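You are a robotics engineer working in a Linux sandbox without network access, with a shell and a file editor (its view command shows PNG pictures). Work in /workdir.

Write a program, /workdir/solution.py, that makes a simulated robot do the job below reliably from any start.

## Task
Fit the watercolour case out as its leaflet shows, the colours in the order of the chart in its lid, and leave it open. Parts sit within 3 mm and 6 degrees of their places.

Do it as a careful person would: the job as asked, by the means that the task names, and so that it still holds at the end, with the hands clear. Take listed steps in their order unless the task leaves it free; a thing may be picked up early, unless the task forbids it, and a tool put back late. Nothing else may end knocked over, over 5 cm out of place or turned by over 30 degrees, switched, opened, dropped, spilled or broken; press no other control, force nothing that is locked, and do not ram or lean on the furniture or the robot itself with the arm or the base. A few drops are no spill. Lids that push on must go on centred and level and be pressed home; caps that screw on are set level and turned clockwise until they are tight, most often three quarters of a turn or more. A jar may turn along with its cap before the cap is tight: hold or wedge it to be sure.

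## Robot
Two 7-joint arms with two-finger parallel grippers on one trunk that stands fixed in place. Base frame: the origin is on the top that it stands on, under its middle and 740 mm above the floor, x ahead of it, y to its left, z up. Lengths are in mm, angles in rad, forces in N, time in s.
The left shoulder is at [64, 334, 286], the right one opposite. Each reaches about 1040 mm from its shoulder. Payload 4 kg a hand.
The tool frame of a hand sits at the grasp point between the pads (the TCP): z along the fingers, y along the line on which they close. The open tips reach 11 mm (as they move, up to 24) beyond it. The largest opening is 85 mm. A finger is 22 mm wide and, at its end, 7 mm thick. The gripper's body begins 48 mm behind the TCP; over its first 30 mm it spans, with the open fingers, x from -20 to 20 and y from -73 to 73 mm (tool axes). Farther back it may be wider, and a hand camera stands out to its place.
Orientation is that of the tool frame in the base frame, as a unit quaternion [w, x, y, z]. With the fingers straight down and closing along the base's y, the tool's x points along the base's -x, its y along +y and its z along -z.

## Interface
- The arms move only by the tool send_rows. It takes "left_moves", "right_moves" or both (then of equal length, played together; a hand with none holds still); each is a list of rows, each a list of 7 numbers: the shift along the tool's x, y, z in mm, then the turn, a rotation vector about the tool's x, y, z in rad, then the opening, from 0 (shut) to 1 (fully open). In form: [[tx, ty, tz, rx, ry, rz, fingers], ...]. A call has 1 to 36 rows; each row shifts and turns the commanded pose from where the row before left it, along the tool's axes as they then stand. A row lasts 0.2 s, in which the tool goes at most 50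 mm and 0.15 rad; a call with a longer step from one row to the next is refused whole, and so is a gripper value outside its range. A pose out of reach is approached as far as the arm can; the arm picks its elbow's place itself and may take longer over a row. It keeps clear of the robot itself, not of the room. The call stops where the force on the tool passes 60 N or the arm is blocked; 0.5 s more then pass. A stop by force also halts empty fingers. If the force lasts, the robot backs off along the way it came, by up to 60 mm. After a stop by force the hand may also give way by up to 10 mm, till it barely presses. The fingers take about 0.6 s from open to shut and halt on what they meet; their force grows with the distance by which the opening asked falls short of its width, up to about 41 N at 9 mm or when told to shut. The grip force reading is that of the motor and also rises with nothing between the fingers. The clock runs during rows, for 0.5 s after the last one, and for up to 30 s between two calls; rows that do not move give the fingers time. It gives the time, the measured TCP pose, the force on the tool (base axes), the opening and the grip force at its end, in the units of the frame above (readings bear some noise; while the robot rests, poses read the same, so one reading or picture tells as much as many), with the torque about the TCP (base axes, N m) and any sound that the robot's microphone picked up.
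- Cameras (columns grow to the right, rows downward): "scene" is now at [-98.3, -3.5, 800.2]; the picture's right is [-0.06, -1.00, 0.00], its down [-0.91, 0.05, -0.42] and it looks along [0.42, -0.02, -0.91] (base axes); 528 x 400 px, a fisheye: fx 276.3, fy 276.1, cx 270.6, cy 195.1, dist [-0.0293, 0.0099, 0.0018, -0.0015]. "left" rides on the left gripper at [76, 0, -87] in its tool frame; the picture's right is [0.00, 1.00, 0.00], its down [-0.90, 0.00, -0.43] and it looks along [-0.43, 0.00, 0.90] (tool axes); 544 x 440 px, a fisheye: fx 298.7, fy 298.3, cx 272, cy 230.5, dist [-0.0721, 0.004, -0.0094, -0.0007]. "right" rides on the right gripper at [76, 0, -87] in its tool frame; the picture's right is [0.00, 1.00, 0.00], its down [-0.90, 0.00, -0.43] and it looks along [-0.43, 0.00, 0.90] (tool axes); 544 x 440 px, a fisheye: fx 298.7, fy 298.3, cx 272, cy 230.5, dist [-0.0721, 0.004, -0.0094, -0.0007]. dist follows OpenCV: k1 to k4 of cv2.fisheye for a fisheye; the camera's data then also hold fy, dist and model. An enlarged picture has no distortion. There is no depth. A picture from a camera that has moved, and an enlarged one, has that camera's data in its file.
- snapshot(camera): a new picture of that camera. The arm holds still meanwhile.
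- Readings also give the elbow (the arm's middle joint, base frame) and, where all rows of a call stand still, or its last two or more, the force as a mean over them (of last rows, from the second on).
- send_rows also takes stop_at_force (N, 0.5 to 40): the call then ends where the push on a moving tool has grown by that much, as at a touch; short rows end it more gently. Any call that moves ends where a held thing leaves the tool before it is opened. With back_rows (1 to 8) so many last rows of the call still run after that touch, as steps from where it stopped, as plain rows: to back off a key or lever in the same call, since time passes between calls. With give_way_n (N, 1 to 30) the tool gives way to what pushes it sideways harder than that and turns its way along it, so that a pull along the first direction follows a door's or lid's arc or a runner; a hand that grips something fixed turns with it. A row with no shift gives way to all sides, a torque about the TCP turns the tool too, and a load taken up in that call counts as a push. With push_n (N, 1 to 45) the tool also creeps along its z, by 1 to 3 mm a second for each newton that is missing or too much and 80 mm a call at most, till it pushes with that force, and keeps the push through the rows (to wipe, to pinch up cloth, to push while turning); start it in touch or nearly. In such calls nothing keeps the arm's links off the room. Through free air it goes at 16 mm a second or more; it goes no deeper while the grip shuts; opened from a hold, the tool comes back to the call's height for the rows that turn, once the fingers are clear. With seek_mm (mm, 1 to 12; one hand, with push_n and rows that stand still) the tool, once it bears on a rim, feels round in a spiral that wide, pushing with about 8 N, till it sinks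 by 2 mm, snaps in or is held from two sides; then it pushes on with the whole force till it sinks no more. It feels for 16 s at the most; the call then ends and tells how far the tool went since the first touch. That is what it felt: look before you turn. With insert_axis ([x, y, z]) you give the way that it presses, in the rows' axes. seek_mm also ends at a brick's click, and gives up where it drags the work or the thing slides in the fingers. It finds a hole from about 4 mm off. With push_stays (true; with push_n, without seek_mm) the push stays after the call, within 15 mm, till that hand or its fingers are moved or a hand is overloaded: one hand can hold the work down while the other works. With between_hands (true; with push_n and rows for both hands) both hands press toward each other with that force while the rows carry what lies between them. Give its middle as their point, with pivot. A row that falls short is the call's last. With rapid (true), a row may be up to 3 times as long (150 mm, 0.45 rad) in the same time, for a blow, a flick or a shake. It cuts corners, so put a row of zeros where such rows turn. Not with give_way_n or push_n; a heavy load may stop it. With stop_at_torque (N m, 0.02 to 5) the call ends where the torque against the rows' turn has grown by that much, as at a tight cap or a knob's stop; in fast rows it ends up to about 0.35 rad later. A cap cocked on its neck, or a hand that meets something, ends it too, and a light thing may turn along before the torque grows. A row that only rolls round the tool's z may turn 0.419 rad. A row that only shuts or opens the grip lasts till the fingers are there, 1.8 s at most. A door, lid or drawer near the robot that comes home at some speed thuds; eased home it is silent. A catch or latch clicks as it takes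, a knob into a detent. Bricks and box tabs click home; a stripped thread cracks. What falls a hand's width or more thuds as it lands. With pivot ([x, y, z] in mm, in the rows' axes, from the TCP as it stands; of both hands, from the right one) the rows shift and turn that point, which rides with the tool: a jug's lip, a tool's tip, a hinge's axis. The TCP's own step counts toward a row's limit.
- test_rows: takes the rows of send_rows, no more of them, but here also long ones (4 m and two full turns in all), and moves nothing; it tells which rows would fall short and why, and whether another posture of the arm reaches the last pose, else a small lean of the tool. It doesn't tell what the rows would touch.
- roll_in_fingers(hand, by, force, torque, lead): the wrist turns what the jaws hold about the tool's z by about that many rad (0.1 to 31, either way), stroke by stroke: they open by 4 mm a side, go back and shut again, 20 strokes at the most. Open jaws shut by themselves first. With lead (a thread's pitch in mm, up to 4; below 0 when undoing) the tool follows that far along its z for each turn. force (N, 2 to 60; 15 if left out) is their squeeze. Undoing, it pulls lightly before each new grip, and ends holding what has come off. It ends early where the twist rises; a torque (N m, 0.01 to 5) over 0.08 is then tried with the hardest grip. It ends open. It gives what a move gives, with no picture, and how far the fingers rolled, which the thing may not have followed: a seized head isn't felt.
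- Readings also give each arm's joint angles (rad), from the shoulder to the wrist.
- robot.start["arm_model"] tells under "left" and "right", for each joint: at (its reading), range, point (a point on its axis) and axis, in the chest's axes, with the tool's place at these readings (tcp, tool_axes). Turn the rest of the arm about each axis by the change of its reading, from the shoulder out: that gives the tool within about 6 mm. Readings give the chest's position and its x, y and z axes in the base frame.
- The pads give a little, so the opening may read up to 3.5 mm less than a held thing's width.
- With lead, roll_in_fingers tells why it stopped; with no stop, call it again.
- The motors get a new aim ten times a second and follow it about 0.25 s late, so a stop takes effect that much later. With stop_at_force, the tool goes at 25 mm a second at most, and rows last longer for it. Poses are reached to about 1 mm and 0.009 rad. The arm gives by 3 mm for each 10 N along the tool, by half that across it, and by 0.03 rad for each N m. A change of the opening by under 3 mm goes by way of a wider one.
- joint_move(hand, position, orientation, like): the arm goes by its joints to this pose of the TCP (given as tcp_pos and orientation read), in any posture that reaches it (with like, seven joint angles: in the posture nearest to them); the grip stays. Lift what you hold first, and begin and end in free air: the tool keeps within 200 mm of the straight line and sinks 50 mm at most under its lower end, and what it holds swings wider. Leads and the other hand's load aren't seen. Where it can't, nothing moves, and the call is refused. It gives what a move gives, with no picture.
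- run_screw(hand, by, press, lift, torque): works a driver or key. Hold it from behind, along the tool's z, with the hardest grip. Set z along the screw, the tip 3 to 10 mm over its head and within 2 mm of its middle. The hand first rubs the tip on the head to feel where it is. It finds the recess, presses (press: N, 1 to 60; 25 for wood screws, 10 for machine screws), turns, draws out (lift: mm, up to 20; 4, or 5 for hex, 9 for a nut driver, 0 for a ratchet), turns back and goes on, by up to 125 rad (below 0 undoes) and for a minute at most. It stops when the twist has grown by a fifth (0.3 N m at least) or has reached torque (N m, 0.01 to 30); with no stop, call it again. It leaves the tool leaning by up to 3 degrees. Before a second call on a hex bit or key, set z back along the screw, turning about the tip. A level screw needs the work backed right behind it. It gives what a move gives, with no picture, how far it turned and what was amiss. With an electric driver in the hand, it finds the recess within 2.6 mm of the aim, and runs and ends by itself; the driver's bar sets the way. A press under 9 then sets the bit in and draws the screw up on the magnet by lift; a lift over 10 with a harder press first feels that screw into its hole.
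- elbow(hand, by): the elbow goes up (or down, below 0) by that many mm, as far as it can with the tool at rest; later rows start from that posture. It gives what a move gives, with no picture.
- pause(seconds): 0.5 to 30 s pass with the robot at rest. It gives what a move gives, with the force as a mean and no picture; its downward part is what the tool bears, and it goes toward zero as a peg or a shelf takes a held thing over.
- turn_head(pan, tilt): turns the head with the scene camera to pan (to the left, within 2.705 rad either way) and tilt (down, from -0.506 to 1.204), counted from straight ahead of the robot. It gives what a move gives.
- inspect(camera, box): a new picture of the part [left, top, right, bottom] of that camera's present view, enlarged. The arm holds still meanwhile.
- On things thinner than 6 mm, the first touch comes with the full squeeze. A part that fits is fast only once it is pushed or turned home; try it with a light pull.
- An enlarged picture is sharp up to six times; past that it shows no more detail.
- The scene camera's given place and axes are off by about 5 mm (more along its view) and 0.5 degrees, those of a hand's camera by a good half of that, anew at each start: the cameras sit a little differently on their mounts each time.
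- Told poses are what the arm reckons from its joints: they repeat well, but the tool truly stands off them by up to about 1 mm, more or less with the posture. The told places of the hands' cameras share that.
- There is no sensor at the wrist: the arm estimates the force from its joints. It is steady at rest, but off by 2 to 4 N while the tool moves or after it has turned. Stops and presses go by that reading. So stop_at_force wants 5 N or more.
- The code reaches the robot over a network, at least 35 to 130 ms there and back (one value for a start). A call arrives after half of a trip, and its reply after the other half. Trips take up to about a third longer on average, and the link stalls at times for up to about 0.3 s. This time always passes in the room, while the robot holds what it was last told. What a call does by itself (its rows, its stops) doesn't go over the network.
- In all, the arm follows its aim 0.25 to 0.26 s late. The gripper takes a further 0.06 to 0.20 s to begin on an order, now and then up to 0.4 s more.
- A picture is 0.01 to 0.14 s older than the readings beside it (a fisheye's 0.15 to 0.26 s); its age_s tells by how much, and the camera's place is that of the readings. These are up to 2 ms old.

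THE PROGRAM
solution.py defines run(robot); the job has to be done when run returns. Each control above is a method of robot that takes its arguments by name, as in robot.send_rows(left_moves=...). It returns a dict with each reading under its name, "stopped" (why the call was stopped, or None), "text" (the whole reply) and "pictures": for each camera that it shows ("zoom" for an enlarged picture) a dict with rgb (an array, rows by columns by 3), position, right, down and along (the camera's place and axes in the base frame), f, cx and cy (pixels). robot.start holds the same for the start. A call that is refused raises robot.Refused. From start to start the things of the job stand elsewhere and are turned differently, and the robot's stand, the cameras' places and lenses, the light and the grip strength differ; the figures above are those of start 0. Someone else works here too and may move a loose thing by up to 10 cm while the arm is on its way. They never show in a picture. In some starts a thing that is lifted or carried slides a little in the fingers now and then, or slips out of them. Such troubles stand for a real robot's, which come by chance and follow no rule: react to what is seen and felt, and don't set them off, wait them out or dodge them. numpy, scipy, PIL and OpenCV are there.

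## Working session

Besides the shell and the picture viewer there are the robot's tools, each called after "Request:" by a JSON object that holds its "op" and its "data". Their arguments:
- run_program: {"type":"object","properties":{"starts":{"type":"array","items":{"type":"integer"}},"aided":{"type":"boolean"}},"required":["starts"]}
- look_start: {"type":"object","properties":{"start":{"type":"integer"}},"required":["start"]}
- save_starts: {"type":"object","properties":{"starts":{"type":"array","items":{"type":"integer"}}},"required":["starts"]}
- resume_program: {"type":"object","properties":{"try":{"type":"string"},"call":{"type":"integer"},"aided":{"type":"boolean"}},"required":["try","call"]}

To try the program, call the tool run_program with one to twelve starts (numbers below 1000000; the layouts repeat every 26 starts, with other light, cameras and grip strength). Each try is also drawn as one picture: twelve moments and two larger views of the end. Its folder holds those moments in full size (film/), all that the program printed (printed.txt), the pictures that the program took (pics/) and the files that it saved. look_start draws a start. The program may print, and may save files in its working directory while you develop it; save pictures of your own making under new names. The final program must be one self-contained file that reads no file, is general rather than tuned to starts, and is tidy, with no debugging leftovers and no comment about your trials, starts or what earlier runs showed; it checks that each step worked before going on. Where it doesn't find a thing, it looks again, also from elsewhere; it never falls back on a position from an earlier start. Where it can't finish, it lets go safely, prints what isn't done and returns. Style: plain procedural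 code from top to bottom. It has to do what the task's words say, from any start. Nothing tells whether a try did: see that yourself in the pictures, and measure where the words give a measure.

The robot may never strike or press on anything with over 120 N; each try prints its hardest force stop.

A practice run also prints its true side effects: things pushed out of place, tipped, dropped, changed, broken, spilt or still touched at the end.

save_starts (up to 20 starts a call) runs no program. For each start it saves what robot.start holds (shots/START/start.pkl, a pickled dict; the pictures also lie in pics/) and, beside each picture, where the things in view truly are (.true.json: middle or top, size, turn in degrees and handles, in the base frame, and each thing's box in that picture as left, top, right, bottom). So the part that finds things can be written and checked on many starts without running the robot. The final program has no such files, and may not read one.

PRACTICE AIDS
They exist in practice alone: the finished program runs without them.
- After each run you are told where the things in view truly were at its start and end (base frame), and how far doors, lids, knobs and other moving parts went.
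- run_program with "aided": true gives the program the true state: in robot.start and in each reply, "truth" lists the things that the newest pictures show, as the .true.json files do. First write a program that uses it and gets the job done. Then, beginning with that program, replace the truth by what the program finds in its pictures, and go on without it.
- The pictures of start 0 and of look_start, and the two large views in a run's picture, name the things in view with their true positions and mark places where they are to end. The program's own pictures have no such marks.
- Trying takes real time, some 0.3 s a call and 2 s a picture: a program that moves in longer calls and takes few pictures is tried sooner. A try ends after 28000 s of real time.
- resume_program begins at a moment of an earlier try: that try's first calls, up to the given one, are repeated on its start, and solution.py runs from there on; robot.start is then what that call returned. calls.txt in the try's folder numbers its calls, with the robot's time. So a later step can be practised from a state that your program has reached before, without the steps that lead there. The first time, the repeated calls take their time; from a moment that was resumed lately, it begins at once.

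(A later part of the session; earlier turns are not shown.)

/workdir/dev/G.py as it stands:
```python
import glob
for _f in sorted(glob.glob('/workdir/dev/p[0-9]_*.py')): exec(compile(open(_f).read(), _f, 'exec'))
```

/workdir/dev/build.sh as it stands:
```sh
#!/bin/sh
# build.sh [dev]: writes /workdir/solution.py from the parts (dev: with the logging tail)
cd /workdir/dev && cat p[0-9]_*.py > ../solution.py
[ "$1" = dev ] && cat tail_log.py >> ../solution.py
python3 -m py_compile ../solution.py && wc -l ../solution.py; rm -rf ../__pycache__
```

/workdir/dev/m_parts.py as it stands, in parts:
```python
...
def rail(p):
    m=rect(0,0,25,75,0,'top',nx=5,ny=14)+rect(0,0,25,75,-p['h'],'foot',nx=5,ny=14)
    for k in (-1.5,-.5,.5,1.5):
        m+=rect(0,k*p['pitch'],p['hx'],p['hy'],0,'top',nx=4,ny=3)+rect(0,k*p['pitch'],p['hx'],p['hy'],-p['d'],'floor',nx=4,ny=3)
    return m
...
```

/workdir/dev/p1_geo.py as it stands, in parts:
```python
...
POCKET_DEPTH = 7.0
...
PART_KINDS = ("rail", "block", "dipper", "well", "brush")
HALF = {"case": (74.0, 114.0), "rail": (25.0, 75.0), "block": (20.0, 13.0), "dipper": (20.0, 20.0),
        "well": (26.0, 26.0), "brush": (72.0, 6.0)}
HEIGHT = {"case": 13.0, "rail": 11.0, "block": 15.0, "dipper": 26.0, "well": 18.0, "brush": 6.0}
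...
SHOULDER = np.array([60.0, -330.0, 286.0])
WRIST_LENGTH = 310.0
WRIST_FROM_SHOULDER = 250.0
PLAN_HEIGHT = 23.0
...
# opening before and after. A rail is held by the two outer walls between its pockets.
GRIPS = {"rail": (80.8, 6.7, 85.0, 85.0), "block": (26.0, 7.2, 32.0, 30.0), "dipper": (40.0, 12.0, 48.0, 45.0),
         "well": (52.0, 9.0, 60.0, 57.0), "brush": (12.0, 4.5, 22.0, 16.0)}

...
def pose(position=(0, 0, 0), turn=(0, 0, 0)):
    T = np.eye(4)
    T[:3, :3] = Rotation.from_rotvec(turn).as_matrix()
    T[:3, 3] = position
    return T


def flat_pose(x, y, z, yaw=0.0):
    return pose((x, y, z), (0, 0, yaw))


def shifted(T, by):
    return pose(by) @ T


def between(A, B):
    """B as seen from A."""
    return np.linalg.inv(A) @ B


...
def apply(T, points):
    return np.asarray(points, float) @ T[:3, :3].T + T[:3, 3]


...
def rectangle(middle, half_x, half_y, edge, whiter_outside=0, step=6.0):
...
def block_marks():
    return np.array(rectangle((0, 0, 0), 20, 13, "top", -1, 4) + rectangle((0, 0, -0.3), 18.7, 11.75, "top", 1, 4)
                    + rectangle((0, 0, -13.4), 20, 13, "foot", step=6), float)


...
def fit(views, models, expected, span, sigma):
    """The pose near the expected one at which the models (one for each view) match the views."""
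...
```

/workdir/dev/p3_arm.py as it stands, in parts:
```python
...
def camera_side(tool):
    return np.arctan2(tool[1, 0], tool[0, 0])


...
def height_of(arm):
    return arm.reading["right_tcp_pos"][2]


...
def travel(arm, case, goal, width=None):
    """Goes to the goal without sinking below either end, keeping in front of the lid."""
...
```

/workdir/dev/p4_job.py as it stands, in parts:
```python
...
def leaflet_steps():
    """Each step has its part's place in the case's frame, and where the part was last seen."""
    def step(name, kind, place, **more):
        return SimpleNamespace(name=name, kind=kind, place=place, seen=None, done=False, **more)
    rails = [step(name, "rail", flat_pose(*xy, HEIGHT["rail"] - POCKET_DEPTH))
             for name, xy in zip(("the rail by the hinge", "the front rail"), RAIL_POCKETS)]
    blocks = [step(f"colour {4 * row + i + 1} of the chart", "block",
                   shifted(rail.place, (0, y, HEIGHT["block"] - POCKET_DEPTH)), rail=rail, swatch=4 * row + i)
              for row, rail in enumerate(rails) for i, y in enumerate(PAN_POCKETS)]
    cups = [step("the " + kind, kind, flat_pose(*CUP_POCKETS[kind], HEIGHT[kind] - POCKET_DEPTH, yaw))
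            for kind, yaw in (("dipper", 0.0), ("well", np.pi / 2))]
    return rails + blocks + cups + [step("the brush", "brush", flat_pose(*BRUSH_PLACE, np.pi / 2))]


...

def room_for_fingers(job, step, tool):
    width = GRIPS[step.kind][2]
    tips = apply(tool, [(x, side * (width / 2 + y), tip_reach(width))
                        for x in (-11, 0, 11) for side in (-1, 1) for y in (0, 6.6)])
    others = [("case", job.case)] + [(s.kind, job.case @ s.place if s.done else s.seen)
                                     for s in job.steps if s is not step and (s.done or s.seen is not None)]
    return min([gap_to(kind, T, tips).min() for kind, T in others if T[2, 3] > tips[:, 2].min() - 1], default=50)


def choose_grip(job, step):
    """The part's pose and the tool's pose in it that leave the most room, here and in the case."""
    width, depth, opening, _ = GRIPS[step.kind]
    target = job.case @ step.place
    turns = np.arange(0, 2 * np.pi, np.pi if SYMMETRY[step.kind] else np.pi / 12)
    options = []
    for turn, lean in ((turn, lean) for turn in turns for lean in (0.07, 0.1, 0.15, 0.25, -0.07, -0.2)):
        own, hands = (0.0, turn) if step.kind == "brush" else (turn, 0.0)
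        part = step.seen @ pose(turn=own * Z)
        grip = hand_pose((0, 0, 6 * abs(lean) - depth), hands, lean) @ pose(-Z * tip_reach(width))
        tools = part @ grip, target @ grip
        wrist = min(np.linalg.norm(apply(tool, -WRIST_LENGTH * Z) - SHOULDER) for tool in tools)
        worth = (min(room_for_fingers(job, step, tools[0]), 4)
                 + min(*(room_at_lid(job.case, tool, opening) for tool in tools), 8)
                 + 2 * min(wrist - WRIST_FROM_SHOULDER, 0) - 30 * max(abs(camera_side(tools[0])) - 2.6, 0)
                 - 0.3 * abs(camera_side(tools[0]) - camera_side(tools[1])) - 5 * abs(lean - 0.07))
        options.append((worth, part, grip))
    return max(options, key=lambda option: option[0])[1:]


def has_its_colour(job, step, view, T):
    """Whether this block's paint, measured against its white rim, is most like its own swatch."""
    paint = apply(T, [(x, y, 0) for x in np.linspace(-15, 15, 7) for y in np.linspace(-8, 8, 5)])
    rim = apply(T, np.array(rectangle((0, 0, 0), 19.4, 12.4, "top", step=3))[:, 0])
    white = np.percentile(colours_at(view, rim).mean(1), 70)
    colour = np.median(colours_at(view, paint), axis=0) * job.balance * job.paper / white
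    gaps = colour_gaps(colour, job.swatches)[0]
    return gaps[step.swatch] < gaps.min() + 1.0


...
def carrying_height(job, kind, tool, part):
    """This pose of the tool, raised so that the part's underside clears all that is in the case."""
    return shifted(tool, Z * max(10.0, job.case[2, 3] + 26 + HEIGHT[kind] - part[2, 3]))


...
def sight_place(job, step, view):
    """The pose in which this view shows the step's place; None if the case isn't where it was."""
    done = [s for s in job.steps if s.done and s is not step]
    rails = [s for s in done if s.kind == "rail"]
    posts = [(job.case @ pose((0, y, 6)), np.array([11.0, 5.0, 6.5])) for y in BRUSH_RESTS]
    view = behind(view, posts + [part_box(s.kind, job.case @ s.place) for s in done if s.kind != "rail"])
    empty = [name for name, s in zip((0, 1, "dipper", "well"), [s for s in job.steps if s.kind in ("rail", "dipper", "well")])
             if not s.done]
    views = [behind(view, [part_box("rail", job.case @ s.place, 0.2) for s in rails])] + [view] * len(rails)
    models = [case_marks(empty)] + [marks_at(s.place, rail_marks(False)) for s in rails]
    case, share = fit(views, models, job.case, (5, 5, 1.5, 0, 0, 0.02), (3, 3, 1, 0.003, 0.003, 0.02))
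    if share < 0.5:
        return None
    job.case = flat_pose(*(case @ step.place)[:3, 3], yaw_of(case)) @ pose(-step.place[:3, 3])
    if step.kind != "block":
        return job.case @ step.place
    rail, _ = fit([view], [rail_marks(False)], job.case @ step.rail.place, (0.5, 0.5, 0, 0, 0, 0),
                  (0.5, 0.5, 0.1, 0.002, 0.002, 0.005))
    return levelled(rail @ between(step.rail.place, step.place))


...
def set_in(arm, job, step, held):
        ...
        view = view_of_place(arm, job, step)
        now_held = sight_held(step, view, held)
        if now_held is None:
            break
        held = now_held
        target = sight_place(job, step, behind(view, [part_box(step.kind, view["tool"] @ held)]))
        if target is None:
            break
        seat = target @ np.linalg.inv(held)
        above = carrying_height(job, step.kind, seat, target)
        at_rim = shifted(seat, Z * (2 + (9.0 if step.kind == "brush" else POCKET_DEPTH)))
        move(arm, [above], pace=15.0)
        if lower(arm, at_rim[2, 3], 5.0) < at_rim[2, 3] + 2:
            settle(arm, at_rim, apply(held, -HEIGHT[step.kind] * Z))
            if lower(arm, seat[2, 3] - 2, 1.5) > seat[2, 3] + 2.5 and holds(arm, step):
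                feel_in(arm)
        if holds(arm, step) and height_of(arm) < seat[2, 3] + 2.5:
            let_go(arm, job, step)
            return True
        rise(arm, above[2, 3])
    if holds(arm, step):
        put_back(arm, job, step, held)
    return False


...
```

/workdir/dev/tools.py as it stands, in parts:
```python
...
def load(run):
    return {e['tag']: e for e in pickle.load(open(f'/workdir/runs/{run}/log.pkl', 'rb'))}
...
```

View /tmp/m.png

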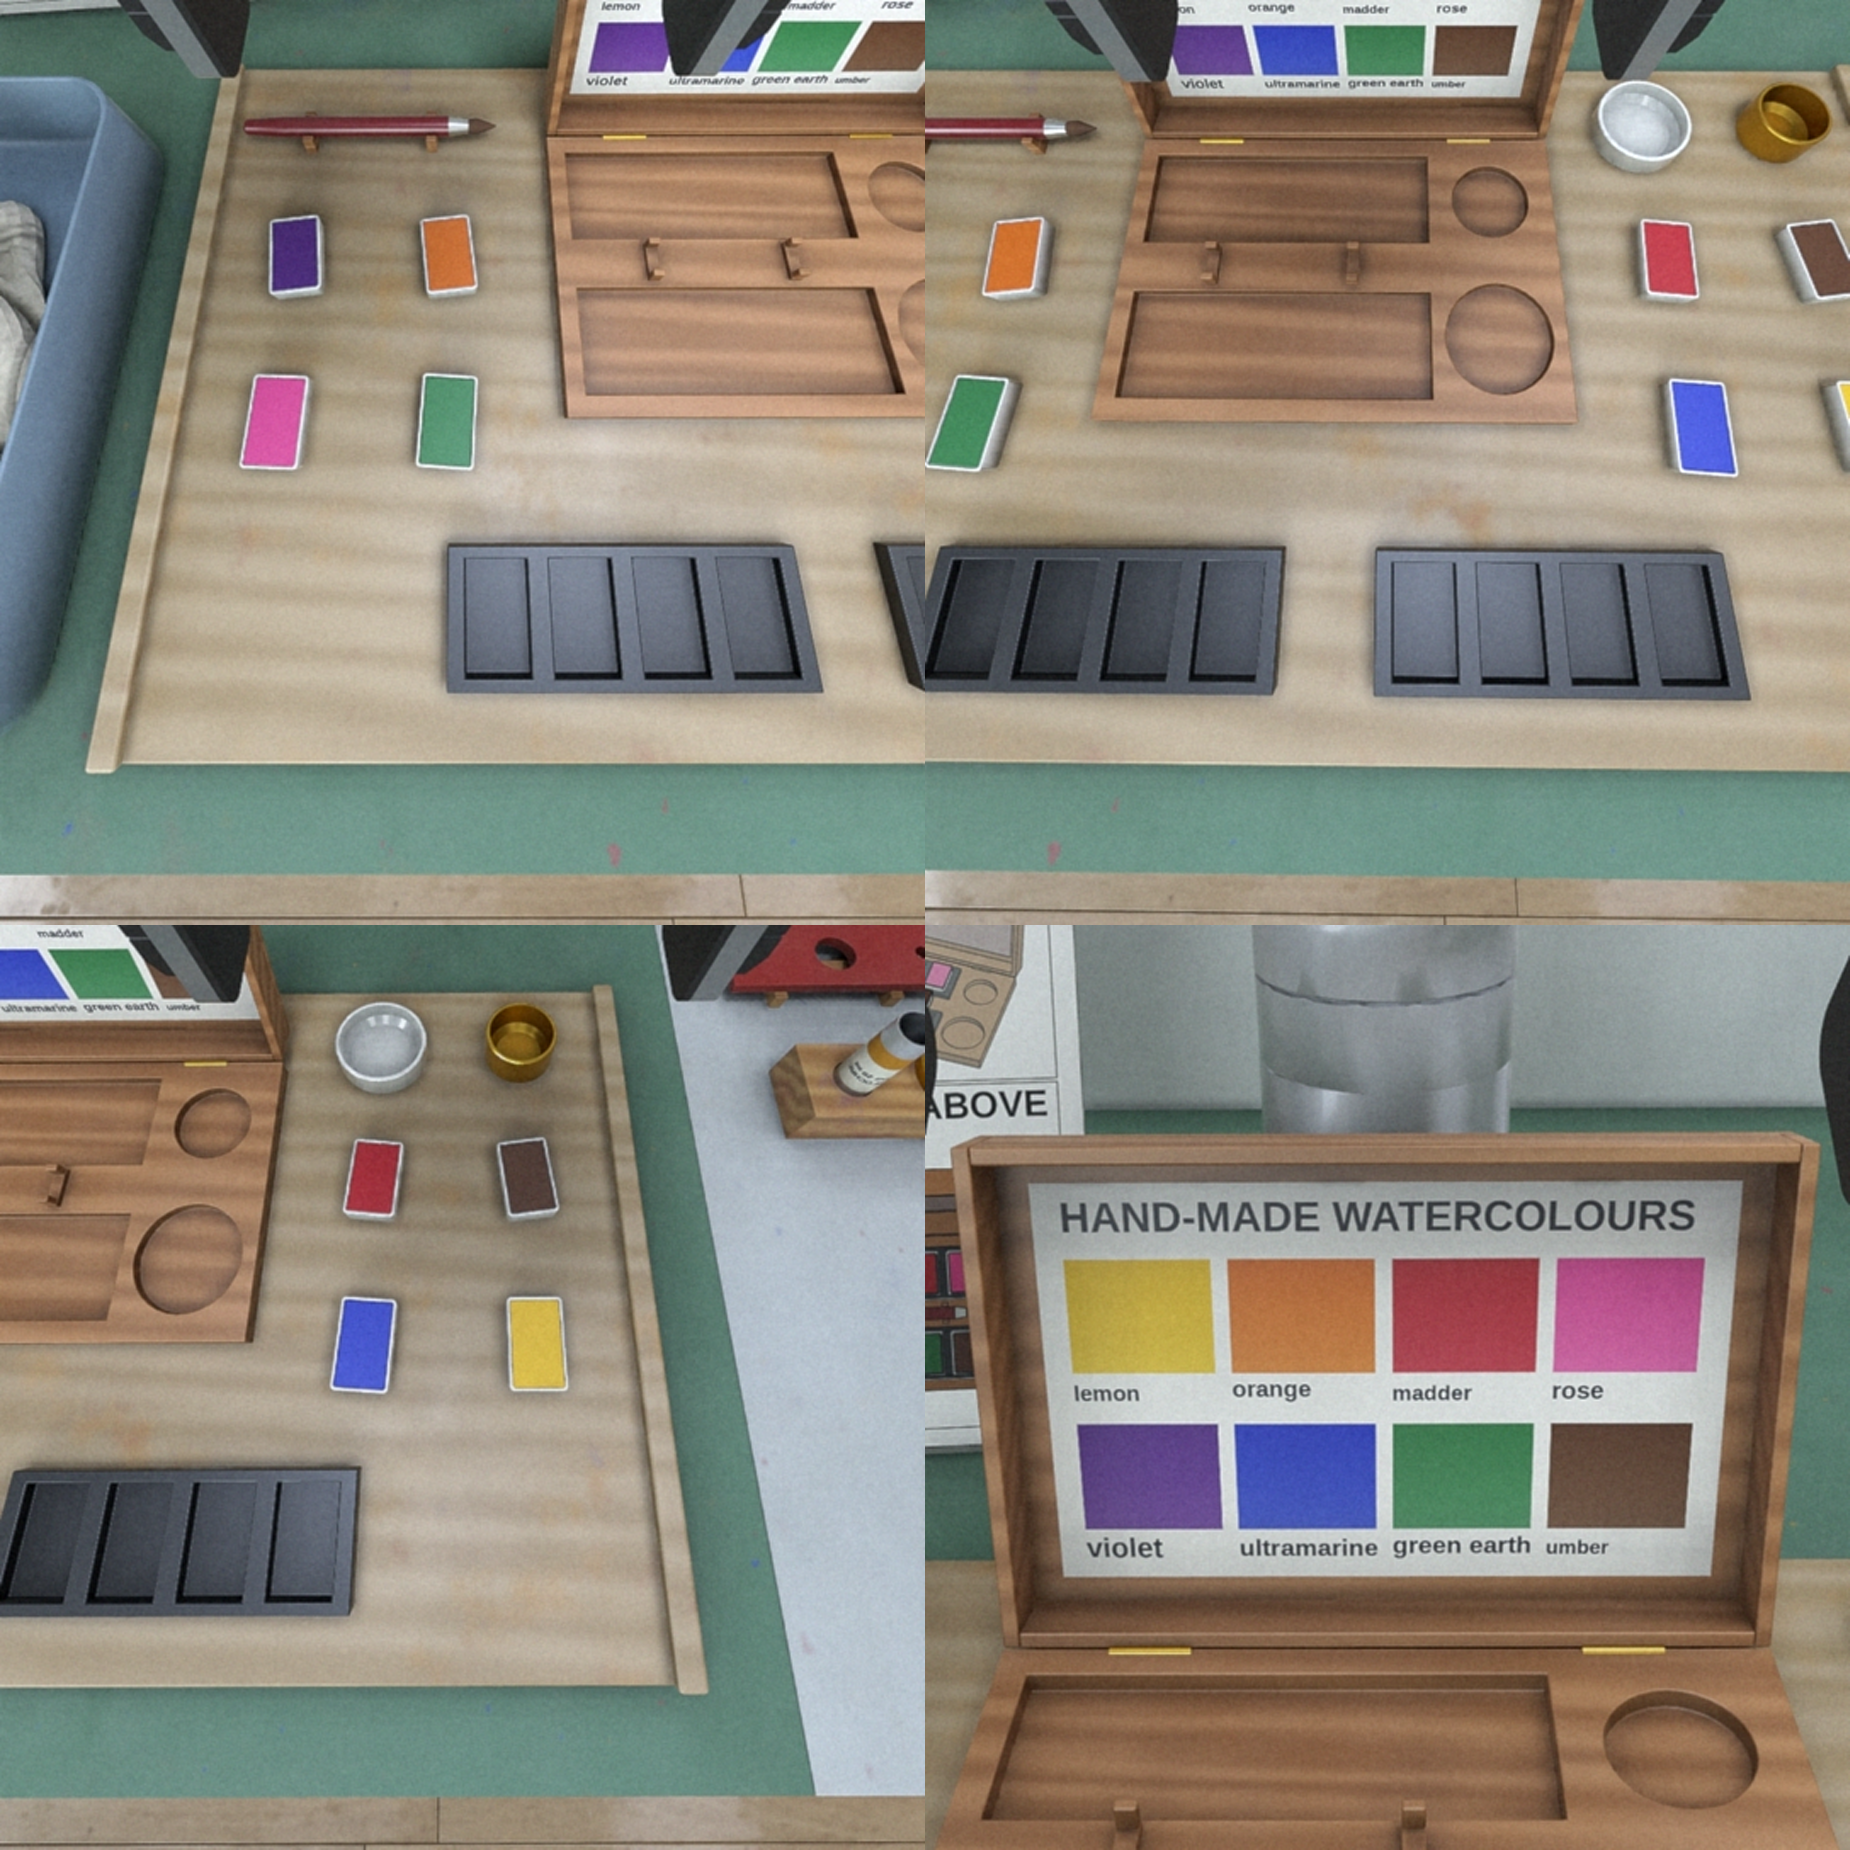

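```bash
cd /workdir/dev; cat > m_lid2.py <<'EOF'
from tools import *
import G
views,case,chart=pickle.load(open('/tmp/lid.pkl','rb'))
def ray(k,p):
    v=views[k]; u=np.array(p,float)-[925*(k%2),925*(k//2)]
    u=543-((u+0.5)/1.7-0.5)
    T=G.between(case,v['pose']); d=T[:3,:3]@[(u[0]-v['cx'])/v['f'],(u[1]-v['cy'])/v['f'],1]
    return T[:3,3],d
def pair(a,b,w):
    (o,d1),(o,d2)=ray(3,a),ray(3,b)
    t=w/abs(d1[1]-d2[1]); return o+t*d1,o+t*d2
for n,a,b,w in (('outer top',(952,1148),(1819,1143),228),('inner top',(970,1163),(1800,1161),218),('outer hinge',(1005,1647),(1771,1645),228),('inner hinge',(1021,1633),(1757,1631),218),('floor bottom',(1036,1603),(1741,1601),218),('back top',(985,1134),(1792,1131),228)):
    print(n,*pair(a,b,w))
def tri(*obs):
    A=np.zeros((3,3));b=np.zeros(3)
    for k,p in obs:
        o,d=ray(k,p); d/=np.linalg.norm(d); M=np.eye(3)-np.outer(d,d); A+=M;b+=M@o
    return np.linalg.solve(A,b)
print('paper bl',tri((0,(571,94)),(1,(1168,97)),(3,(1062,1577))))
print('paper br',tri((1,(1523,95)),(2,(232,1020)),(3,(1711,1575))))
print('violet bl',tri((0,(588,71)),(1,(1178,75)),(3,(1085,1529))))
print('hinge',tri((0,(603,137)),(1,(1200,141)),(3,(1109,1651))))
EOF
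python3 m_lid2.py
```

```text
outer top [-114.82  -113.45   142.685] [-115.824  114.55   142.254]
inner top [-112.277 -108.603  139.521] [-112.836  109.397  138.497]
outer hinge [ -75.691 -113.467    0.649] [-76.3   114.533  -0.384]
inner hinge [ -76.595 -108.149    5.435] [-77.191 109.851   4.467]
floor bottom [ -94.078 -108.253    1.237] [-94.688 109.747   0.29 ]
back top [-140.804 -112.599  135.966] [-141.552  115.401  135.144]
paper bl [ -96.21  -100.248   10.144]
paper br [-84.702  94.956  25.822]
violet bl [-103.098  -92.224   22.973]
hinge [-73.243 -82.285   0.757]
```

```bash
cd /workdir/dev; python3 -c "
import pickle,numpy as np
np.set_printoptions(suppress=True,precision=3,linewidth=200)
for s in (0,5):
  d=pickle.load(open(f'/workdir/shots/{s}/start.pkl','rb'))
  m=d['arm_model']['right']
  print(d['chest position'] if 'chest position' in d else d.keys())
  for k,v in m.items():
    if k=='joints':
      for j in v: print(j)
    else: print(k,v)
"; grep -n "grip yaw" ../runs/015_start0/trace.txt; cat ../runs/007_start0/printed.txt | head -30 | cut -c1-250
```

```text
[0.1, 0.0, 285.9]
at [-0.03019, 0.55536, 0.70424, 1.30987, -0.35413, 1.39906, -2.42252]
range [[-3.05433, 3.05433], [-2.19911, 2.19911], [-3.05433, 3.05433], [0.03491, 2.53073], [-3.05433, 3.05433], [-2.04204, 2.04204], [-3.05433, 3.05433]]
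point [[60.0, -330.0, -128.3], [59.8, -335.4, 0.0], [170.5, -345.1, 178.8], [285.0, -343.7, 355.4], [443.4, -474.0, 318.0], [522.2, -542.6, 300.1], [522.6, -542.6, 132.6]]
axis [[0.0, 0.0, 1.0], [0.0302, 0.9995, 0.0], [-0.527, 0.0159, -0.8497], [0.5729, 0.7452, -0.3413], [-0.7425, 0.6482, 0.169], [0.6577, 0.7533, 0.0005], [-0.0019, 0.0009, 1.0]]
slides [False, False, False, False, False, False, False]
tcp [522.9, -542.7, -9.4]
tool_axes [[-1.0, -0.0012, -0.0019], [-0.0012, 1.0, -0.0009], [0.0019, -0.0009, -1.0]]
[-0.1, -0.0, 285.9]
at [0.00332, 0.43529, 0.64734, 1.53572, -0.27035, 1.26065, -2.46004]
range [[-3.05433, 3.05433], [-2.19911, 2.19911], [-3.05433, 3.05433], [0.03491, 2.53073], [-3.05433, 3.05433], [-2.04204, 2.04204], [-3.05433, 3.05433]]
point [[60.0, -330.0, -128.3], [60.0, -335.4, 0.0], [148.7, -341.5, 190.8], [240.9, -336.1, 379.9], [398.6, -456.1, 314.9], [477.0, -519.5, 282.7], [477.3, -519.4, 115.2]]
axis [[0.0, 0.0, 1.0], [-0.0033, 1.0, 0.0], [-0.4216, -0.0014, -0.9068], [0.5442, 0.7995, -0.2543], [-0.7397, 0.6002, 0.3043], [0.6302, 0.7765, 0.0002], [-0.0008, 0.0004, 1.0]]
slides [False, False, False, False, False, False, False]
tcp [477.4, -519.5, -26.8]
tool_axes [[-1.0, 0.0002, -0.0008], [0.0002, 1.0, -0.0004], [0.0008, -0.0004, -1.0]]
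5:the rail by the hinge grip yaw 0 lean 0.1
29:the front rail grip yaw 0 lean 0.07
64:colour 1 of the chart grip yaw -4 lean 0.07
88:colour 2 of the chart grip yaw 7 lean 0.1
114:colour 3 of the chart grip yaw -4 lean 0.1
138:colour 4 of the chart grip yaw -4 lean 0.1
162:colour 5 of the chart grip yaw 7 lean 0.07
186:colour 6 of the chart grip yaw -4 lean 0.07
210:colour 7 of the chart grip yaw -4 lean 0.07
236:colour 8 of the chart grip yaw 7 lean 0.07
260:the dipper grip yaw 0 lean 0.07
284:the well grip yaw 90 lean 0.07
306:the brush grip yaw -91 lean 0.07
b 3.1 [429.8, -449.9, 299.8] [-0.001, 0.709, -0.705, 0.001] [-0.007, 0.209, 0.386, 1.658, -0.082, 1.288, -1.157] [149.9, -336.0, 697.0]
c 6.1 [401.1, -329.6, 200.3] [0.002, 1.0, -0.004, -0.003] [0.049, 0.213, 0.058, 1.995, -0.012, 0.939, 0.005] [150.0, -331.0, 697.0]
-400 0 every row is in reach
-400 -0.05 every row is in reach
-400 -0.1 every row is in reach
-360 0 right hand would fall short: row 1 (row 1: joint 4 at its end (1 is at the shoulder); short by 17.0 mm and 0.0 rad; no clear posture reaches the last pose from here; it does with the tool turned by [0.262, 0.0, 0.0] rad about the base axes)
-360 -0.05 every row is in reach
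-360 -0.1 every row is in reach
-330 0 right hand would fall short: row 1 (row 1: joint 4 at its end (1 is at the shoulder); short by 19.0 mm and 0.0 rad; no clear posture reaches the last pose from here; it does with the tool turned by [0.262, 0.0, 0.0] rad about the base axes)
-330 -0.05 every row is in reach
-330 -0.1 every row is in reach
-290 0 every row is in reach
-290 -0.05 every row is in reach
-290 -0.1 every row is in reach
-250 0 every row is in reach
-250 -0.05 every row is in reach
-250 -0.1 every row is in reach
A 8.8 [329.9, -370.4, 110.3] [-0.004, 1.0, -0.003, 0.001] [-0.101, 0.272, 0.075, 2.34, -0.058, 0.531, 0.218] [171.8, -346.9, 690.9]
B 10.6 [319.7, -269.2, 98.9] [0.003, 1.0, 0.002, 0.001] [0.272, 0.295, 0.051, 2.374, -0.019, 0.473, -0.204] [180.0, -301.9, 687.9]
C 12.5 [400.2, -330.7, 80.6] [-0.003, 0.969, 0.002, -0.246] [0.031, 0.747, 0.059, 1.7, -0.037, 1.194, 0.049] [346.0, -326.1, 594.0]
D 16.0 [330.2, -329.6, 129.5] [0.004, 0.707, 0.707, -0.003] [-0.325, 0.243, -0.393, 2.307, 0.178, 0.616, 1.367] [151.0, -367.0, 695.0]
E 22.5 [329.5, -329.8, 130.9] [0.0, -0.705, 0.709, 0.001] [0.232, 0.211, 0.278, 2.321, -0.101, 0.621, -1.454] [148.9, -315.0, 697.0]
R 27.1 [429.4, -424.0, 80.5] [-0.002, 1.0, -0.003, 0.002] [-0.298, 0.517, -0.056, 2.04, 0.042, 0.583, 0.209] [257.0, -395.9, 651.9]
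R2 28.5 [470.2, -424.9, 59.3] [0.002, 0.98, 0.0, -0.199] [-0.176, 0.845, 0.0, 1.504, 0.079, 1.187, 0.133] [369.1, -390.8, 565.1]
K 29.9 [391.7, -500.6, 71.4] [0.001, 1.0, 0.002, 0.001] [-0.543, 0.527, -0.087, 2.073, 0.089, 0.541, 0.394] [237.9, -443.9, 650.0]
Br 31.7 [269.1, -544.3, 89.7] [0.001, 1.0, 0.002, -0.001] [-0.89, 0.379, -0.113, 2.283, 0.094, 0.483, 0.705] [152.9, -452.9, 677.1]
cups 37.7 [270.4, -120.5, 100.7] [-0.001, 1.0, 0.0, 0.001] [0.569, 0.356, -0.264, 2.274, 0.182, 0.529, -0.974] [184.9, -257.0, 681.0]
1 85.2 0.1 40.2
0.7 60.0 0.1 41.5
0.5 42.0 0.1 42.8
```

```bash
cd /workdir; grep -E "^[a-z]|place|sits|sight_held|lowered" runs/015_start0/trace.txt | cut -c1-150 | sed -n '1,60p;135,200p'
```

```text
the rail by the hinge grip yaw 0 lean 0.1
   lowered to 26.3 short by 0.1
   fit#5 sight_held share 0.86 d [ 0.04  0.02  0.27  0.05  0.12 -0.02]
   fit#6 sight_place share 0.97 d [-1.13 -0.62  0.29 -0.01  0.01 -0.02]
  place [ 277.71 -358.6    25.74    0.06    0.  ]
   lowered to 41.5 short by -0.1
   lowered to 30.5 short by 9.0
   fit#7 sight_place share 0.92 d [-2.68  1.16  0.04  0.05 -0.01 -0.04]
  place [ 275.   -357.42   25.75    0.02    0.  ]
   fit#8 sits_in_place share 0.90 d [ 0.36  0.2   0.19  0.06 -0.14  0.21]
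  sits True
the front rail grip yaw 0 lean 0.07
   lowered to 26.2 short by 0.1
   fit#10 sight_held share 0.79 d [ 0.31  0.09  0.32 -0.04  0.13  0.07]
   fit#11 sight_place share 0.93 d [ 0.18  0.66  0.45  0.01  0.21 -0.15]
  place [ 352.12 -356.83   26.05   -0.13    0.  ]
   lowered to 41.7 short by 0.1
   lowered to 30.7 short by 9.0
   fit#12 sight_held share 0.75 d [ 0.08 -0.    0.03 -0.05  0.12 -0.03]
   fit#13 sight_place share 0.92 d [-4.09  1.5   0.07 -0.06  0.22  0.3 ]
  place [ 348.2  -355.11   26.01    0.18    0.  ]
   lowered to 41.6 short by 0.1
   lowered to 30.6 short by 8.9
   fit#14 sight_place share 0.78 d [-1.13  2.63 -0.51  0.05 -0.23  0.22]
  place [ 347.16 -352.34   25.63    0.4     0.  ]
   fit#15 sits_in_place share 0.89 d [ 0.35 -0.62  0.23  0.1  -0.2   0.15]
  sits True
colour 1 of the chart grip yaw -4 lean 0.07
   lowered to 41.3 short by -0.4
   fit#17 sight_held share 0.89 d [ 0.02  0.27 -0.09 -0.05  0.04 -0.13]
   fit#18 sight_place share 0.75 d [ 0.3  -0.5   0.41  0.15 -0.04 -0.27]
   fit#19 sight_place share 0.81 d [ 0.13  0.3  -0.    0.03  0.01  0.41]
  place [ 270.95 -406.94   33.76    0.54    0.  ]
   lowered to 59.9 short by -0.0
   lowered to 48.9 short by 2.0
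   fit#20 sight_place share 0.72 d [ 0.7   0.14  0.21  0.11 -0.01  0.14]
   fit#21 sight_place share 0.75 d [ 0.15  0.25 -0.    0.02 -0.    0.34]
  place [ 271.81 -406.96   33.82    0.61    0.  ]
   fit#22 sits_in_place share 0.98 d [ 0.98  0.18  0.86  0.27 -0.71 -0.03]
  sits True
colour 2 of the chart grip yaw 7 lean 0.1
   lowered to 41.5 short by -0.5
   fit#24 sight_held share 0.90 d [-0.16  0.02  1.49  0.11  0.51 -0.04]
   fit#25 sight_place share 0.78 d [-0.15 -0.23 -0.02  0.17 -0.02  0.09]
   fit#26 sight_place share 0.84 d [0.37 0.22 0.04 0.05 0.01 0.35]
  place [ 271.57 -371.32   33.68    0.7     0.  ]
   lowered to 58.3 short by 0.3
   lowered to 47.3 short by 4.8
   fit#27 sight_place share 0.72 d [ 0.98 -0.84  0.5   0.18 -0.   -0.82]
   fit#28 sight_place share 0.79 d [ 0.27  0.38 -0.04  0.03 -0.01  0.37]
  place [ 271.78 -371.47   33.96   -0.1     0.  ]
   fit#29 sits_in_place share 0.99 d [ 0.34 -0.24  0.51  0.21 -0.52 -0.4 ]
  sits True
colour 3 of the chart grip yaw -4 lean 0.1
   lowered to 41.6 short by -0.4
   fit#31 sight_held share 0.91 d [ 0.06  0.07 -0.25  0.07 -0.11  0.07]
   fit#32 sight_place share 0.72 d [-0.24  0.06 -0.34  0.22  0.09  0.26]
   fit#33 sight_place share 0.88 d [0.35 0.79 0.01 0.01 0.   0.18]
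  place [ 271.82 -335.22   33.7    -0.03    0.  ]
   lowered to 60.2 short by -0.4
   fit#74 sight_place share 0.80 d [-0.12 -0.09  0.64  0.1  -0.02 -0.08]
  place [ 274.89 -251.84   41.05   -1.44    0.  ]
   lowered to 61.5 short by -0.5
   lowered to 50.5 short by 6.9
   fit#75 sight_place share 0.74 d [ 0.22  0.56 -0.28  0.03 -0.04  0.39]
  place [ 274.55 -251.54   40.79   -1.05    0.  ]
   fit#76 sits_in_place share 0.75 d [-1.04  0.37 -0.61  0.84  0.83  0.  ]
  sits True
the well grip yaw 90 lean 0.07
   lowered to 39.1 short by -0.1
   fit#78 sight_held share 0.82 d [-0.55 -0.16 -0.38 -0.01 -0.01 -0.  ]
   fit#79 sight_place share 0.96 d [-0.48 -0.49 -1.47  0.05  0.05 -0.23]
  place [ 346.18 -253.49   31.35   88.73    0.  ]
   lowered to 53.0 short by -0.4
   lowered to 42.0 short by 3.3
   fit#80 sight_place share 0.85 d [-0.18  0.23 -0.3   0.07  0.01 -0.08]
  place [ 346.12 -253.32   31.14   88.65    0.  ]
   fit#81 sits_in_place share 0.90 d [ 0.11 -0.61  1.22 -0.31  0.23 -0.  ]
  sits True
the brush grip yaw -91 lean 0.07
   lowered to 42.9 short by 0.1
   fit#83 sight_held share 0.85 d [-0.24 -0.05  0.74  0.    0.47 -0.46]
   fit#84 sight_place share 0.69 d [ 1.13 -0.7   1.19  0.01  0.17  0.17]
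  place [ 309.68 -362.19   30.32   88.82    0.  ]
   lowered to 61.1 short by 0.3
   lowered to 48.1 short by 3.9
   fit#85 sight_place share 0.69 d [ 1.83  0.67 -1.04  0.09  0.07  0.61]
  place [ 311.84 -361.58   29.24   89.43    0.  ]
   fit#86 sits_in_place share 0.81 d [-0.    0.94  2.45  0.02  0.04 -0.3 ]
  sits True
```

```bash
cd /workdir/dev; cp -r . ../dev_backup_1 2>/dev/null; python3 - <<'EOF'
import re
def sub(path, pairs):
    s=open(path).read()
    for a,b in pairs:
        assert s.count(a)==1,(path,a,s.count(a))
        s=s.replace(a,b)
    open(path,'w').write(s)
sub('p1_geo.py',[
('"block": (20.0, 13.0)','"block": (13.0, 20.0)'),
('"block": (26.0, 7.2, 32.0, 30.0)','"block": (40.0, 7.2, 50.0, 46.0)'),
('"brush": (12.0, 4.5, 22.0, 16.0)','"brush": (12.0, 4.5, 22.0, 18.0)'),
('rectangle((0, 0, 0), 20, 13, "top", -1, 4) + rectangle((0, 0, -0.3), 18.7, 11.75, "top", 1, 4)','rectangle((0, 0, 0), 13, 20, "top", -1, 4) + rectangle((0, 0, -0.3), 11.75, 18.7, "top", 1, 4)'),
('rectangle((0, 0, -13.4), 20, 13, "foot", step=6)','rectangle((0, 0, -13.4), 13, 20, "foot", step=6)'),
('WRIST_FROM_SHOULDER = 250.0','WRIST_FROM_SHOULDER = 247.0'),
])
sub('p4_job.py',[
('shifted(rail.place, (0, y, HEIGHT["block"] - POCKET_DEPTH))','rail.place @ flat_pose(0, y, HEIGHT["block"] - POCKET_DEPTH, np.pi / 2)'),
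('for x in np.linspace(-15, 15, 7) for y in np.linspace(-8, 8, 5)','for x in np.linspace(-8, 8, 5) for y in np.linspace(-15, 15, 7)'),
('rectangle((0, 0, 0), 19.4, 12.4, "top", step=3)','rectangle((0, 0, 0), 12.4, 19.4, "top", step=3)'),
('''    for turn, lean in ((turn, lean) for turn in turns for lean in (0.07, 0.1, 0.15, 0.25, -0.07, -0.2)):''',
 '''    leans = (0.0,) if step.kind == "block" else (0.0, 0.07, 0.1, 0.15, 0.25, -0.07, -0.2)
    for turn, lean in ((turn, lean) for turn in turns for lean in leans):'''),
('''        wrist = min(np.linalg.norm(apply(tool, -WRIST_LENGTH * Z) - SHOULDER) for tool in tools)
''',''),
('2 * min(wrist - WRIST_FROM_SHOULDER, 0)','2 * min(*(room_to_fold(tool) for tool in tools), 0)'),
('- 5 * abs(lean - 0.07))','- 5 * abs(lean)\n                 + 0.5 * np.sin(camera_side(tools[1])))'),
('''    target = job.case @ step.place
    travel(arm, job.case, carrying_height(job, step.kind, target @ np.linalg.inv(held), target))''',
'''    target = job.case @ step.place
    travel(arm, job.case, carrying_height(job, step.kind, tool_for(step, target, held), target))'''),
('seat = target @ np.linalg.inv(held)','seat = tool_for(step, target, held)'),
('> seat[2, 3] + 2.5 and holds','> seat[2, 3] + 4.2 and holds'),
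('height_of(arm) < seat[2, 3] + 2.5','height_of(arm) < seat[2, 3] + 4.2'),
('''    case, share = fit(views, models, job.case, (5, 5, 1.5, 0, 0, 0.02), (3, 3, 1, 0.003, 0.003, 0.02))''',
'''    height = 1.0 if step.kind in ("rail", "block") else 0.0
    case, share = fit(views, models, job.case, (5, 5, 1.5 * height, 0, 0, 0.02), (3, 3, height + 0.01, 0.003, 0.003, 0.02))'''),
('''def room_for_fingers(''','''def room_to_fold(tool):
    return np.linalg.norm(apply(tool, -WRIST_LENGTH * Z) - SHOULDER) - WRIST_FROM_SHOULDER


def tool_for(step, part, held):
    """The tool's pose that has the part here, tipped a little where the arm can't fold far enough."""
    foot = apply(part, -HEIGHT[step.kind] * Z)
    tools = [pose(foot, tip * Y) @ pose(-foot) @ part @ np.linalg.inv(held) for tip in np.linspace(0, 0.07, 15)]
    return next((tool for tool in tools if room_to_fold(tool) >= 0), tools[-1])


def room_for_fingers('''),
])
EOF
grep -n "lid_box" -A2 p2_find.py | head; ./build.sh dev
```

```text
109:def lid_box(case):
110-    return chart_pose(case) @ pose((74, 0, 3)), np.array([76.0, 115.0, 10.0])
111-
983 ../solution.py
```

Request:
{"op": "run_program", "data": {"starts": [1,2,3]}}

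```text
start 1: the program ran to its end; ended at 436 s after 317 calls; force stops 0; side effects: none; picture: runs/019_start1/film.png
truly, at the start (base frame, mm): pan rail middle [466.0, -425.0, 15.0], turned 90.0 degrees; pan rail middle [466.0, -235.0, 15.0], turned 90.0 degrees; watercolour block middle [391.0, -80.0, 17.0], turned 90.0 degrees; watercolour block middle [311.0, -500.0, 17.0], turned 96.0 degrees; watercolour block middle [311.0, -160.0, 17.0], turned 85.0 degrees; watercolour block middle [391.0, -580.0, 17.0], turned 88.0 degrees; watercolour block middle [311.0, -580.0, 17.0], turned 97.0 degrees; watercolour block middle [391.0, -160.0, 17.0], turned 86.0 degrees; watercolour block middle [391.0, -500.0, 17.0], turned 86.0 degrees; watercolour block middle [311.0, -80.0, 17.0], turned 97.0 degrees; mixing well middle [231.0, -160.0, 18.0], turned 90.0 degrees; brass dipper middle [231.0, -80.0, 22.0], turned 90.0 degrees; travel brush middle [235.0, -545.0, 23.0], turned 90.0 degrees; watercolour case lid middle [204.0, -330.0, 89.0], turned to 105.0 degrees (shut 0.0, open 105.0); paint box board middle [351.0, -330.0, 13.0], turned 90.0 degrees; watercolour case middle [316.0, -330.0, 22.0], turned 90.0 degrees
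truly, at the end (base frame, mm): pan rail middle [278.0, -358.0, 21.0], turned 90.0 degrees; pan rail middle [356.0, -359.0, 21.0], turned 90.0 degrees; watercolour block middle [278.0, -412.0, 27.0], turned 90.0 degrees; watercolour block middle [277.0, -376.0, 27.0], turned 90.0 degrees; watercolour block middle [277.0, -340.0, 27.0], turned 90.0 degrees; watercolour block middle [277.0, -305.0, 27.0], turned 90.0 degrees; watercolour block middle [355.0, -412.0, 27.0], turned 90.0 degrees; watercolour block middle [356.0, -377.0, 27.0], turned 90.0 degrees; watercolour block middle [356.0, -341.0, 27.0], turned 90.0 degrees; watercolour block middle [356.0, -305.0, 27.0], turned 90.0 degrees; mixing well middle [352.0, -250.0, 24.0], turned 90.0 degrees; brass dipper middle [280.0, -250.0, 28.0], turned 90.0 degrees; travel brush middle [317.0, -360.0, 32.0], turned 90.0 degrees; watercolour case lid middle [205.0, -330.0, 88.0], turned to 105.0 degrees (shut 0.0, open 105.0); watercolour case middle [317.0, -330.0, 22.0], turned 90.0 degrees; paint box board middle [351.0, -330.0, 13.0], turned 90.0 degrees
truly, parts that move: watercolour case lid turns from 0 (shut) to 105 (open) degrees: 105 at the start, 105 to 105 on the way, 105 at the end
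check failed the brush 362.0
pick failed the brush 379.6
pick failed the brush 396.9
pick failed the brush 414.6
pick failed the brush 432.3
Not done: ['the brush']

start 2: the program ran to its end; ended at 379 s after 293 calls; force stops 0; side effects: none; picture: runs/019_start2/film.png
truly, at the start (base frame, mm): pan rail middle [466.0, -425.0, 15.0], turned 90.0 degrees; pan rail middle [466.0, -235.0, 15.0], turned 90.0 degrees; watercolour block middle [391.0, -80.0, 17.0], turned 90.0 degrees; watercolour block middle [311.0, -500.0, 17.0], turned 96.0 degrees; watercolour block middle [311.0, -160.0, 17.0], turned 85.0 degrees; watercolour block middle [391.0, -580.0, 17.0], turned 88.0 degrees; watercolour block middle [311.0, -580.0, 17.0], turned 97.0 degrees; watercolour block middle [391.0, -160.0, 17.0], turned 86.0 degrees; watercolour block middle [391.0, -500.0, 17.0], turned 86.0 degrees; watercolour block middle [311.0, -80.0, 17.0], turned 97.0 degrees; mixing well middle [231.0, -160.0, 18.0], turned 90.0 degrees; brass dipper middle [231.0, -80.0, 22.0], turned 90.0 degrees; travel brush middle [235.0, -545.0, 23.0], turned 90.0 degrees; painting t-shirt middle [362.0, -774.0, 38.0], its own corners (two of the hem, then the upper outer ends) [[370.0, -854.0, 6.0], [358.0, -782.0, 5.0], [460.0, -725.0, 5.0], [286.0, -829.0, 5.0]], the middle of its top edge [386.0, -687.0, 12.0], 20% lying open; basket middle [371.0, -778.0, 35.0], turned 0.0 degrees; paint box board middle [351.0, -330.0, 13.0], turned 90.0 degrees
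truly, at the end (base frame, mm): pan rail middle [278.0, -360.0, 21.0], turned 90.0 degrees; pan rail middle [355.0, -360.0, 21.0], turned 89.0 degrees; watercolour block middle [278.0, -414.0, 27.0], turned 90.0 degrees; watercolour block middle [279.0, -378.0, 27.0], turned 90.0 degrees; watercolour block middle [279.0, -342.0, 27.0], turned 90.0 degrees; watercolour block middle [279.0, -306.0, 27.0], turned 90.0 degrees; watercolour block middle [354.0, -414.0, 27.0], turned 90.0 degrees; watercolour block middle [355.0, -378.0, 27.0], turned 89.0 degrees; watercolour block middle [355.0, -342.0, 27.0], turned 90.0 degrees; watercolour block middle [356.0, -306.0, 27.0], turned 89.0 degrees; mixing well middle [353.0, -252.0, 24.0], turned 89.0 degrees; brass dipper middle [281.0, -252.0, 28.0], turned 90.0 degrees; travel brush middle [316.0, -362.0, 32.0], turned 90.0 degrees; watercolour case lid middle [205.0, -331.0, 88.0], turned to 105.0 degrees (shut 0.0, open 105.0); watercolour case middle [317.0, -332.0, 22.0], turned 90.0 degrees; paint box board middle [351.0, -330.0, 13.0], turned 90.0 degrees
truly, parts that move: watercolour case lid turns from 0 (shut) to 105 (open) degrees: 105 at the start, 105 to 105 on the way, 105 at the end
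pick failed the front rail 49.0
Not done: []

start 3: the program ran to its end; ended at 330 s after 256 calls; force stops 0; side effects: none; picture: runs/019_start3/film.png
truly, at the start (base frame, mm): pan rail middle [466.0, -425.0, 15.0], turned 90.0 degrees; pan rail middle [466.0, -235.0, 15.0], turned 90.0 degrees; watercolour block middle [391.0, -80.0, 17.0], turned 90.0 degrees; watercolour block middle [311.0, -500.0, 17.0], turned 96.0 degrees; watercolour block middle [311.0, -160.0, 17.0], turned 85.0 degrees; watercolour block middle [391.0, -580.0, 17.0], turned 88.0 degrees; watercolour block middle [311.0, -580.0, 17.0], turned 97.0 degrees; watercolour block middle [391.0, -160.0, 17.0], turned 86.0 degrees; watercolour block middle [391.0, -500.0, 17.0], turned 86.0 degrees; watercolour block middle [311.0, -80.0, 17.0], turned 97.0 degrees; mixing well middle [231.0, -160.0, 18.0], turned 90.0 degrees; brass dipper middle [231.0, -80.0, 22.0], turned 90.0 degrees; travel brush middle [236.0, -545.0, 23.0], turned 90.0 degrees; empty paint tube middle [261.0, 98.0, 45.0], turned 90.0 degrees; brass nozzle middle [261.0, 158.0, 29.0], turned 90.0 degrees; yoke middle [166.0, 122.0, 16.0], turned 90.0 degrees
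truly, at the end (base frame, mm): pan rail middle [278.0, -358.0, 21.0], turned 90.0 degrees; pan rail middle [356.0, -359.0, 21.0], turned 90.0 degrees; watercolour block middle [277.0, -412.0, 27.0], turned 90.0 degrees; watercolour block middle [278.0, -377.0, 27.0], turned 90.0 degrees; watercolour block middle [278.0, -340.0, 27.0], turned 90.0 degrees; watercolour block middle [279.0, -304.0, 27.0], turned 90.0 degrees; watercolour block middle [356.0, -412.0, 27.0], turned 90.0 degrees; watercolour block middle [356.0, -377.0, 27.0], turned 90.0 degrees; watercolour block middle [357.0, -341.0, 27.0], turned 90.0 degrees; watercolour block middle [356.0, -304.0, 27.0], turned 89.0 degrees; mixing well middle [353.0, -250.0, 24.0], turned 90.0 degrees; brass dipper middle [281.0, -250.0, 28.0], turned 90.0 degrees; travel brush middle [317.0, -359.0, 32.0], turned 89.0 degrees; watercolour case lid middle [205.0, -329.0, 88.0], turned to 105.0 degrees (shut 0.0, open 105.0); watercolour case middle [317.0, -330.0, 22.0], turned 90.0 degrees; paint box board middle [351.0, -330.0, 13.0], turned 90.0 degrees
truly, parts that move: watercolour case lid turns from 0 (shut) to 105 (open) degrees: 105 at the start, 105 to 105 on the way, 105 at the end
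Not done: []
```

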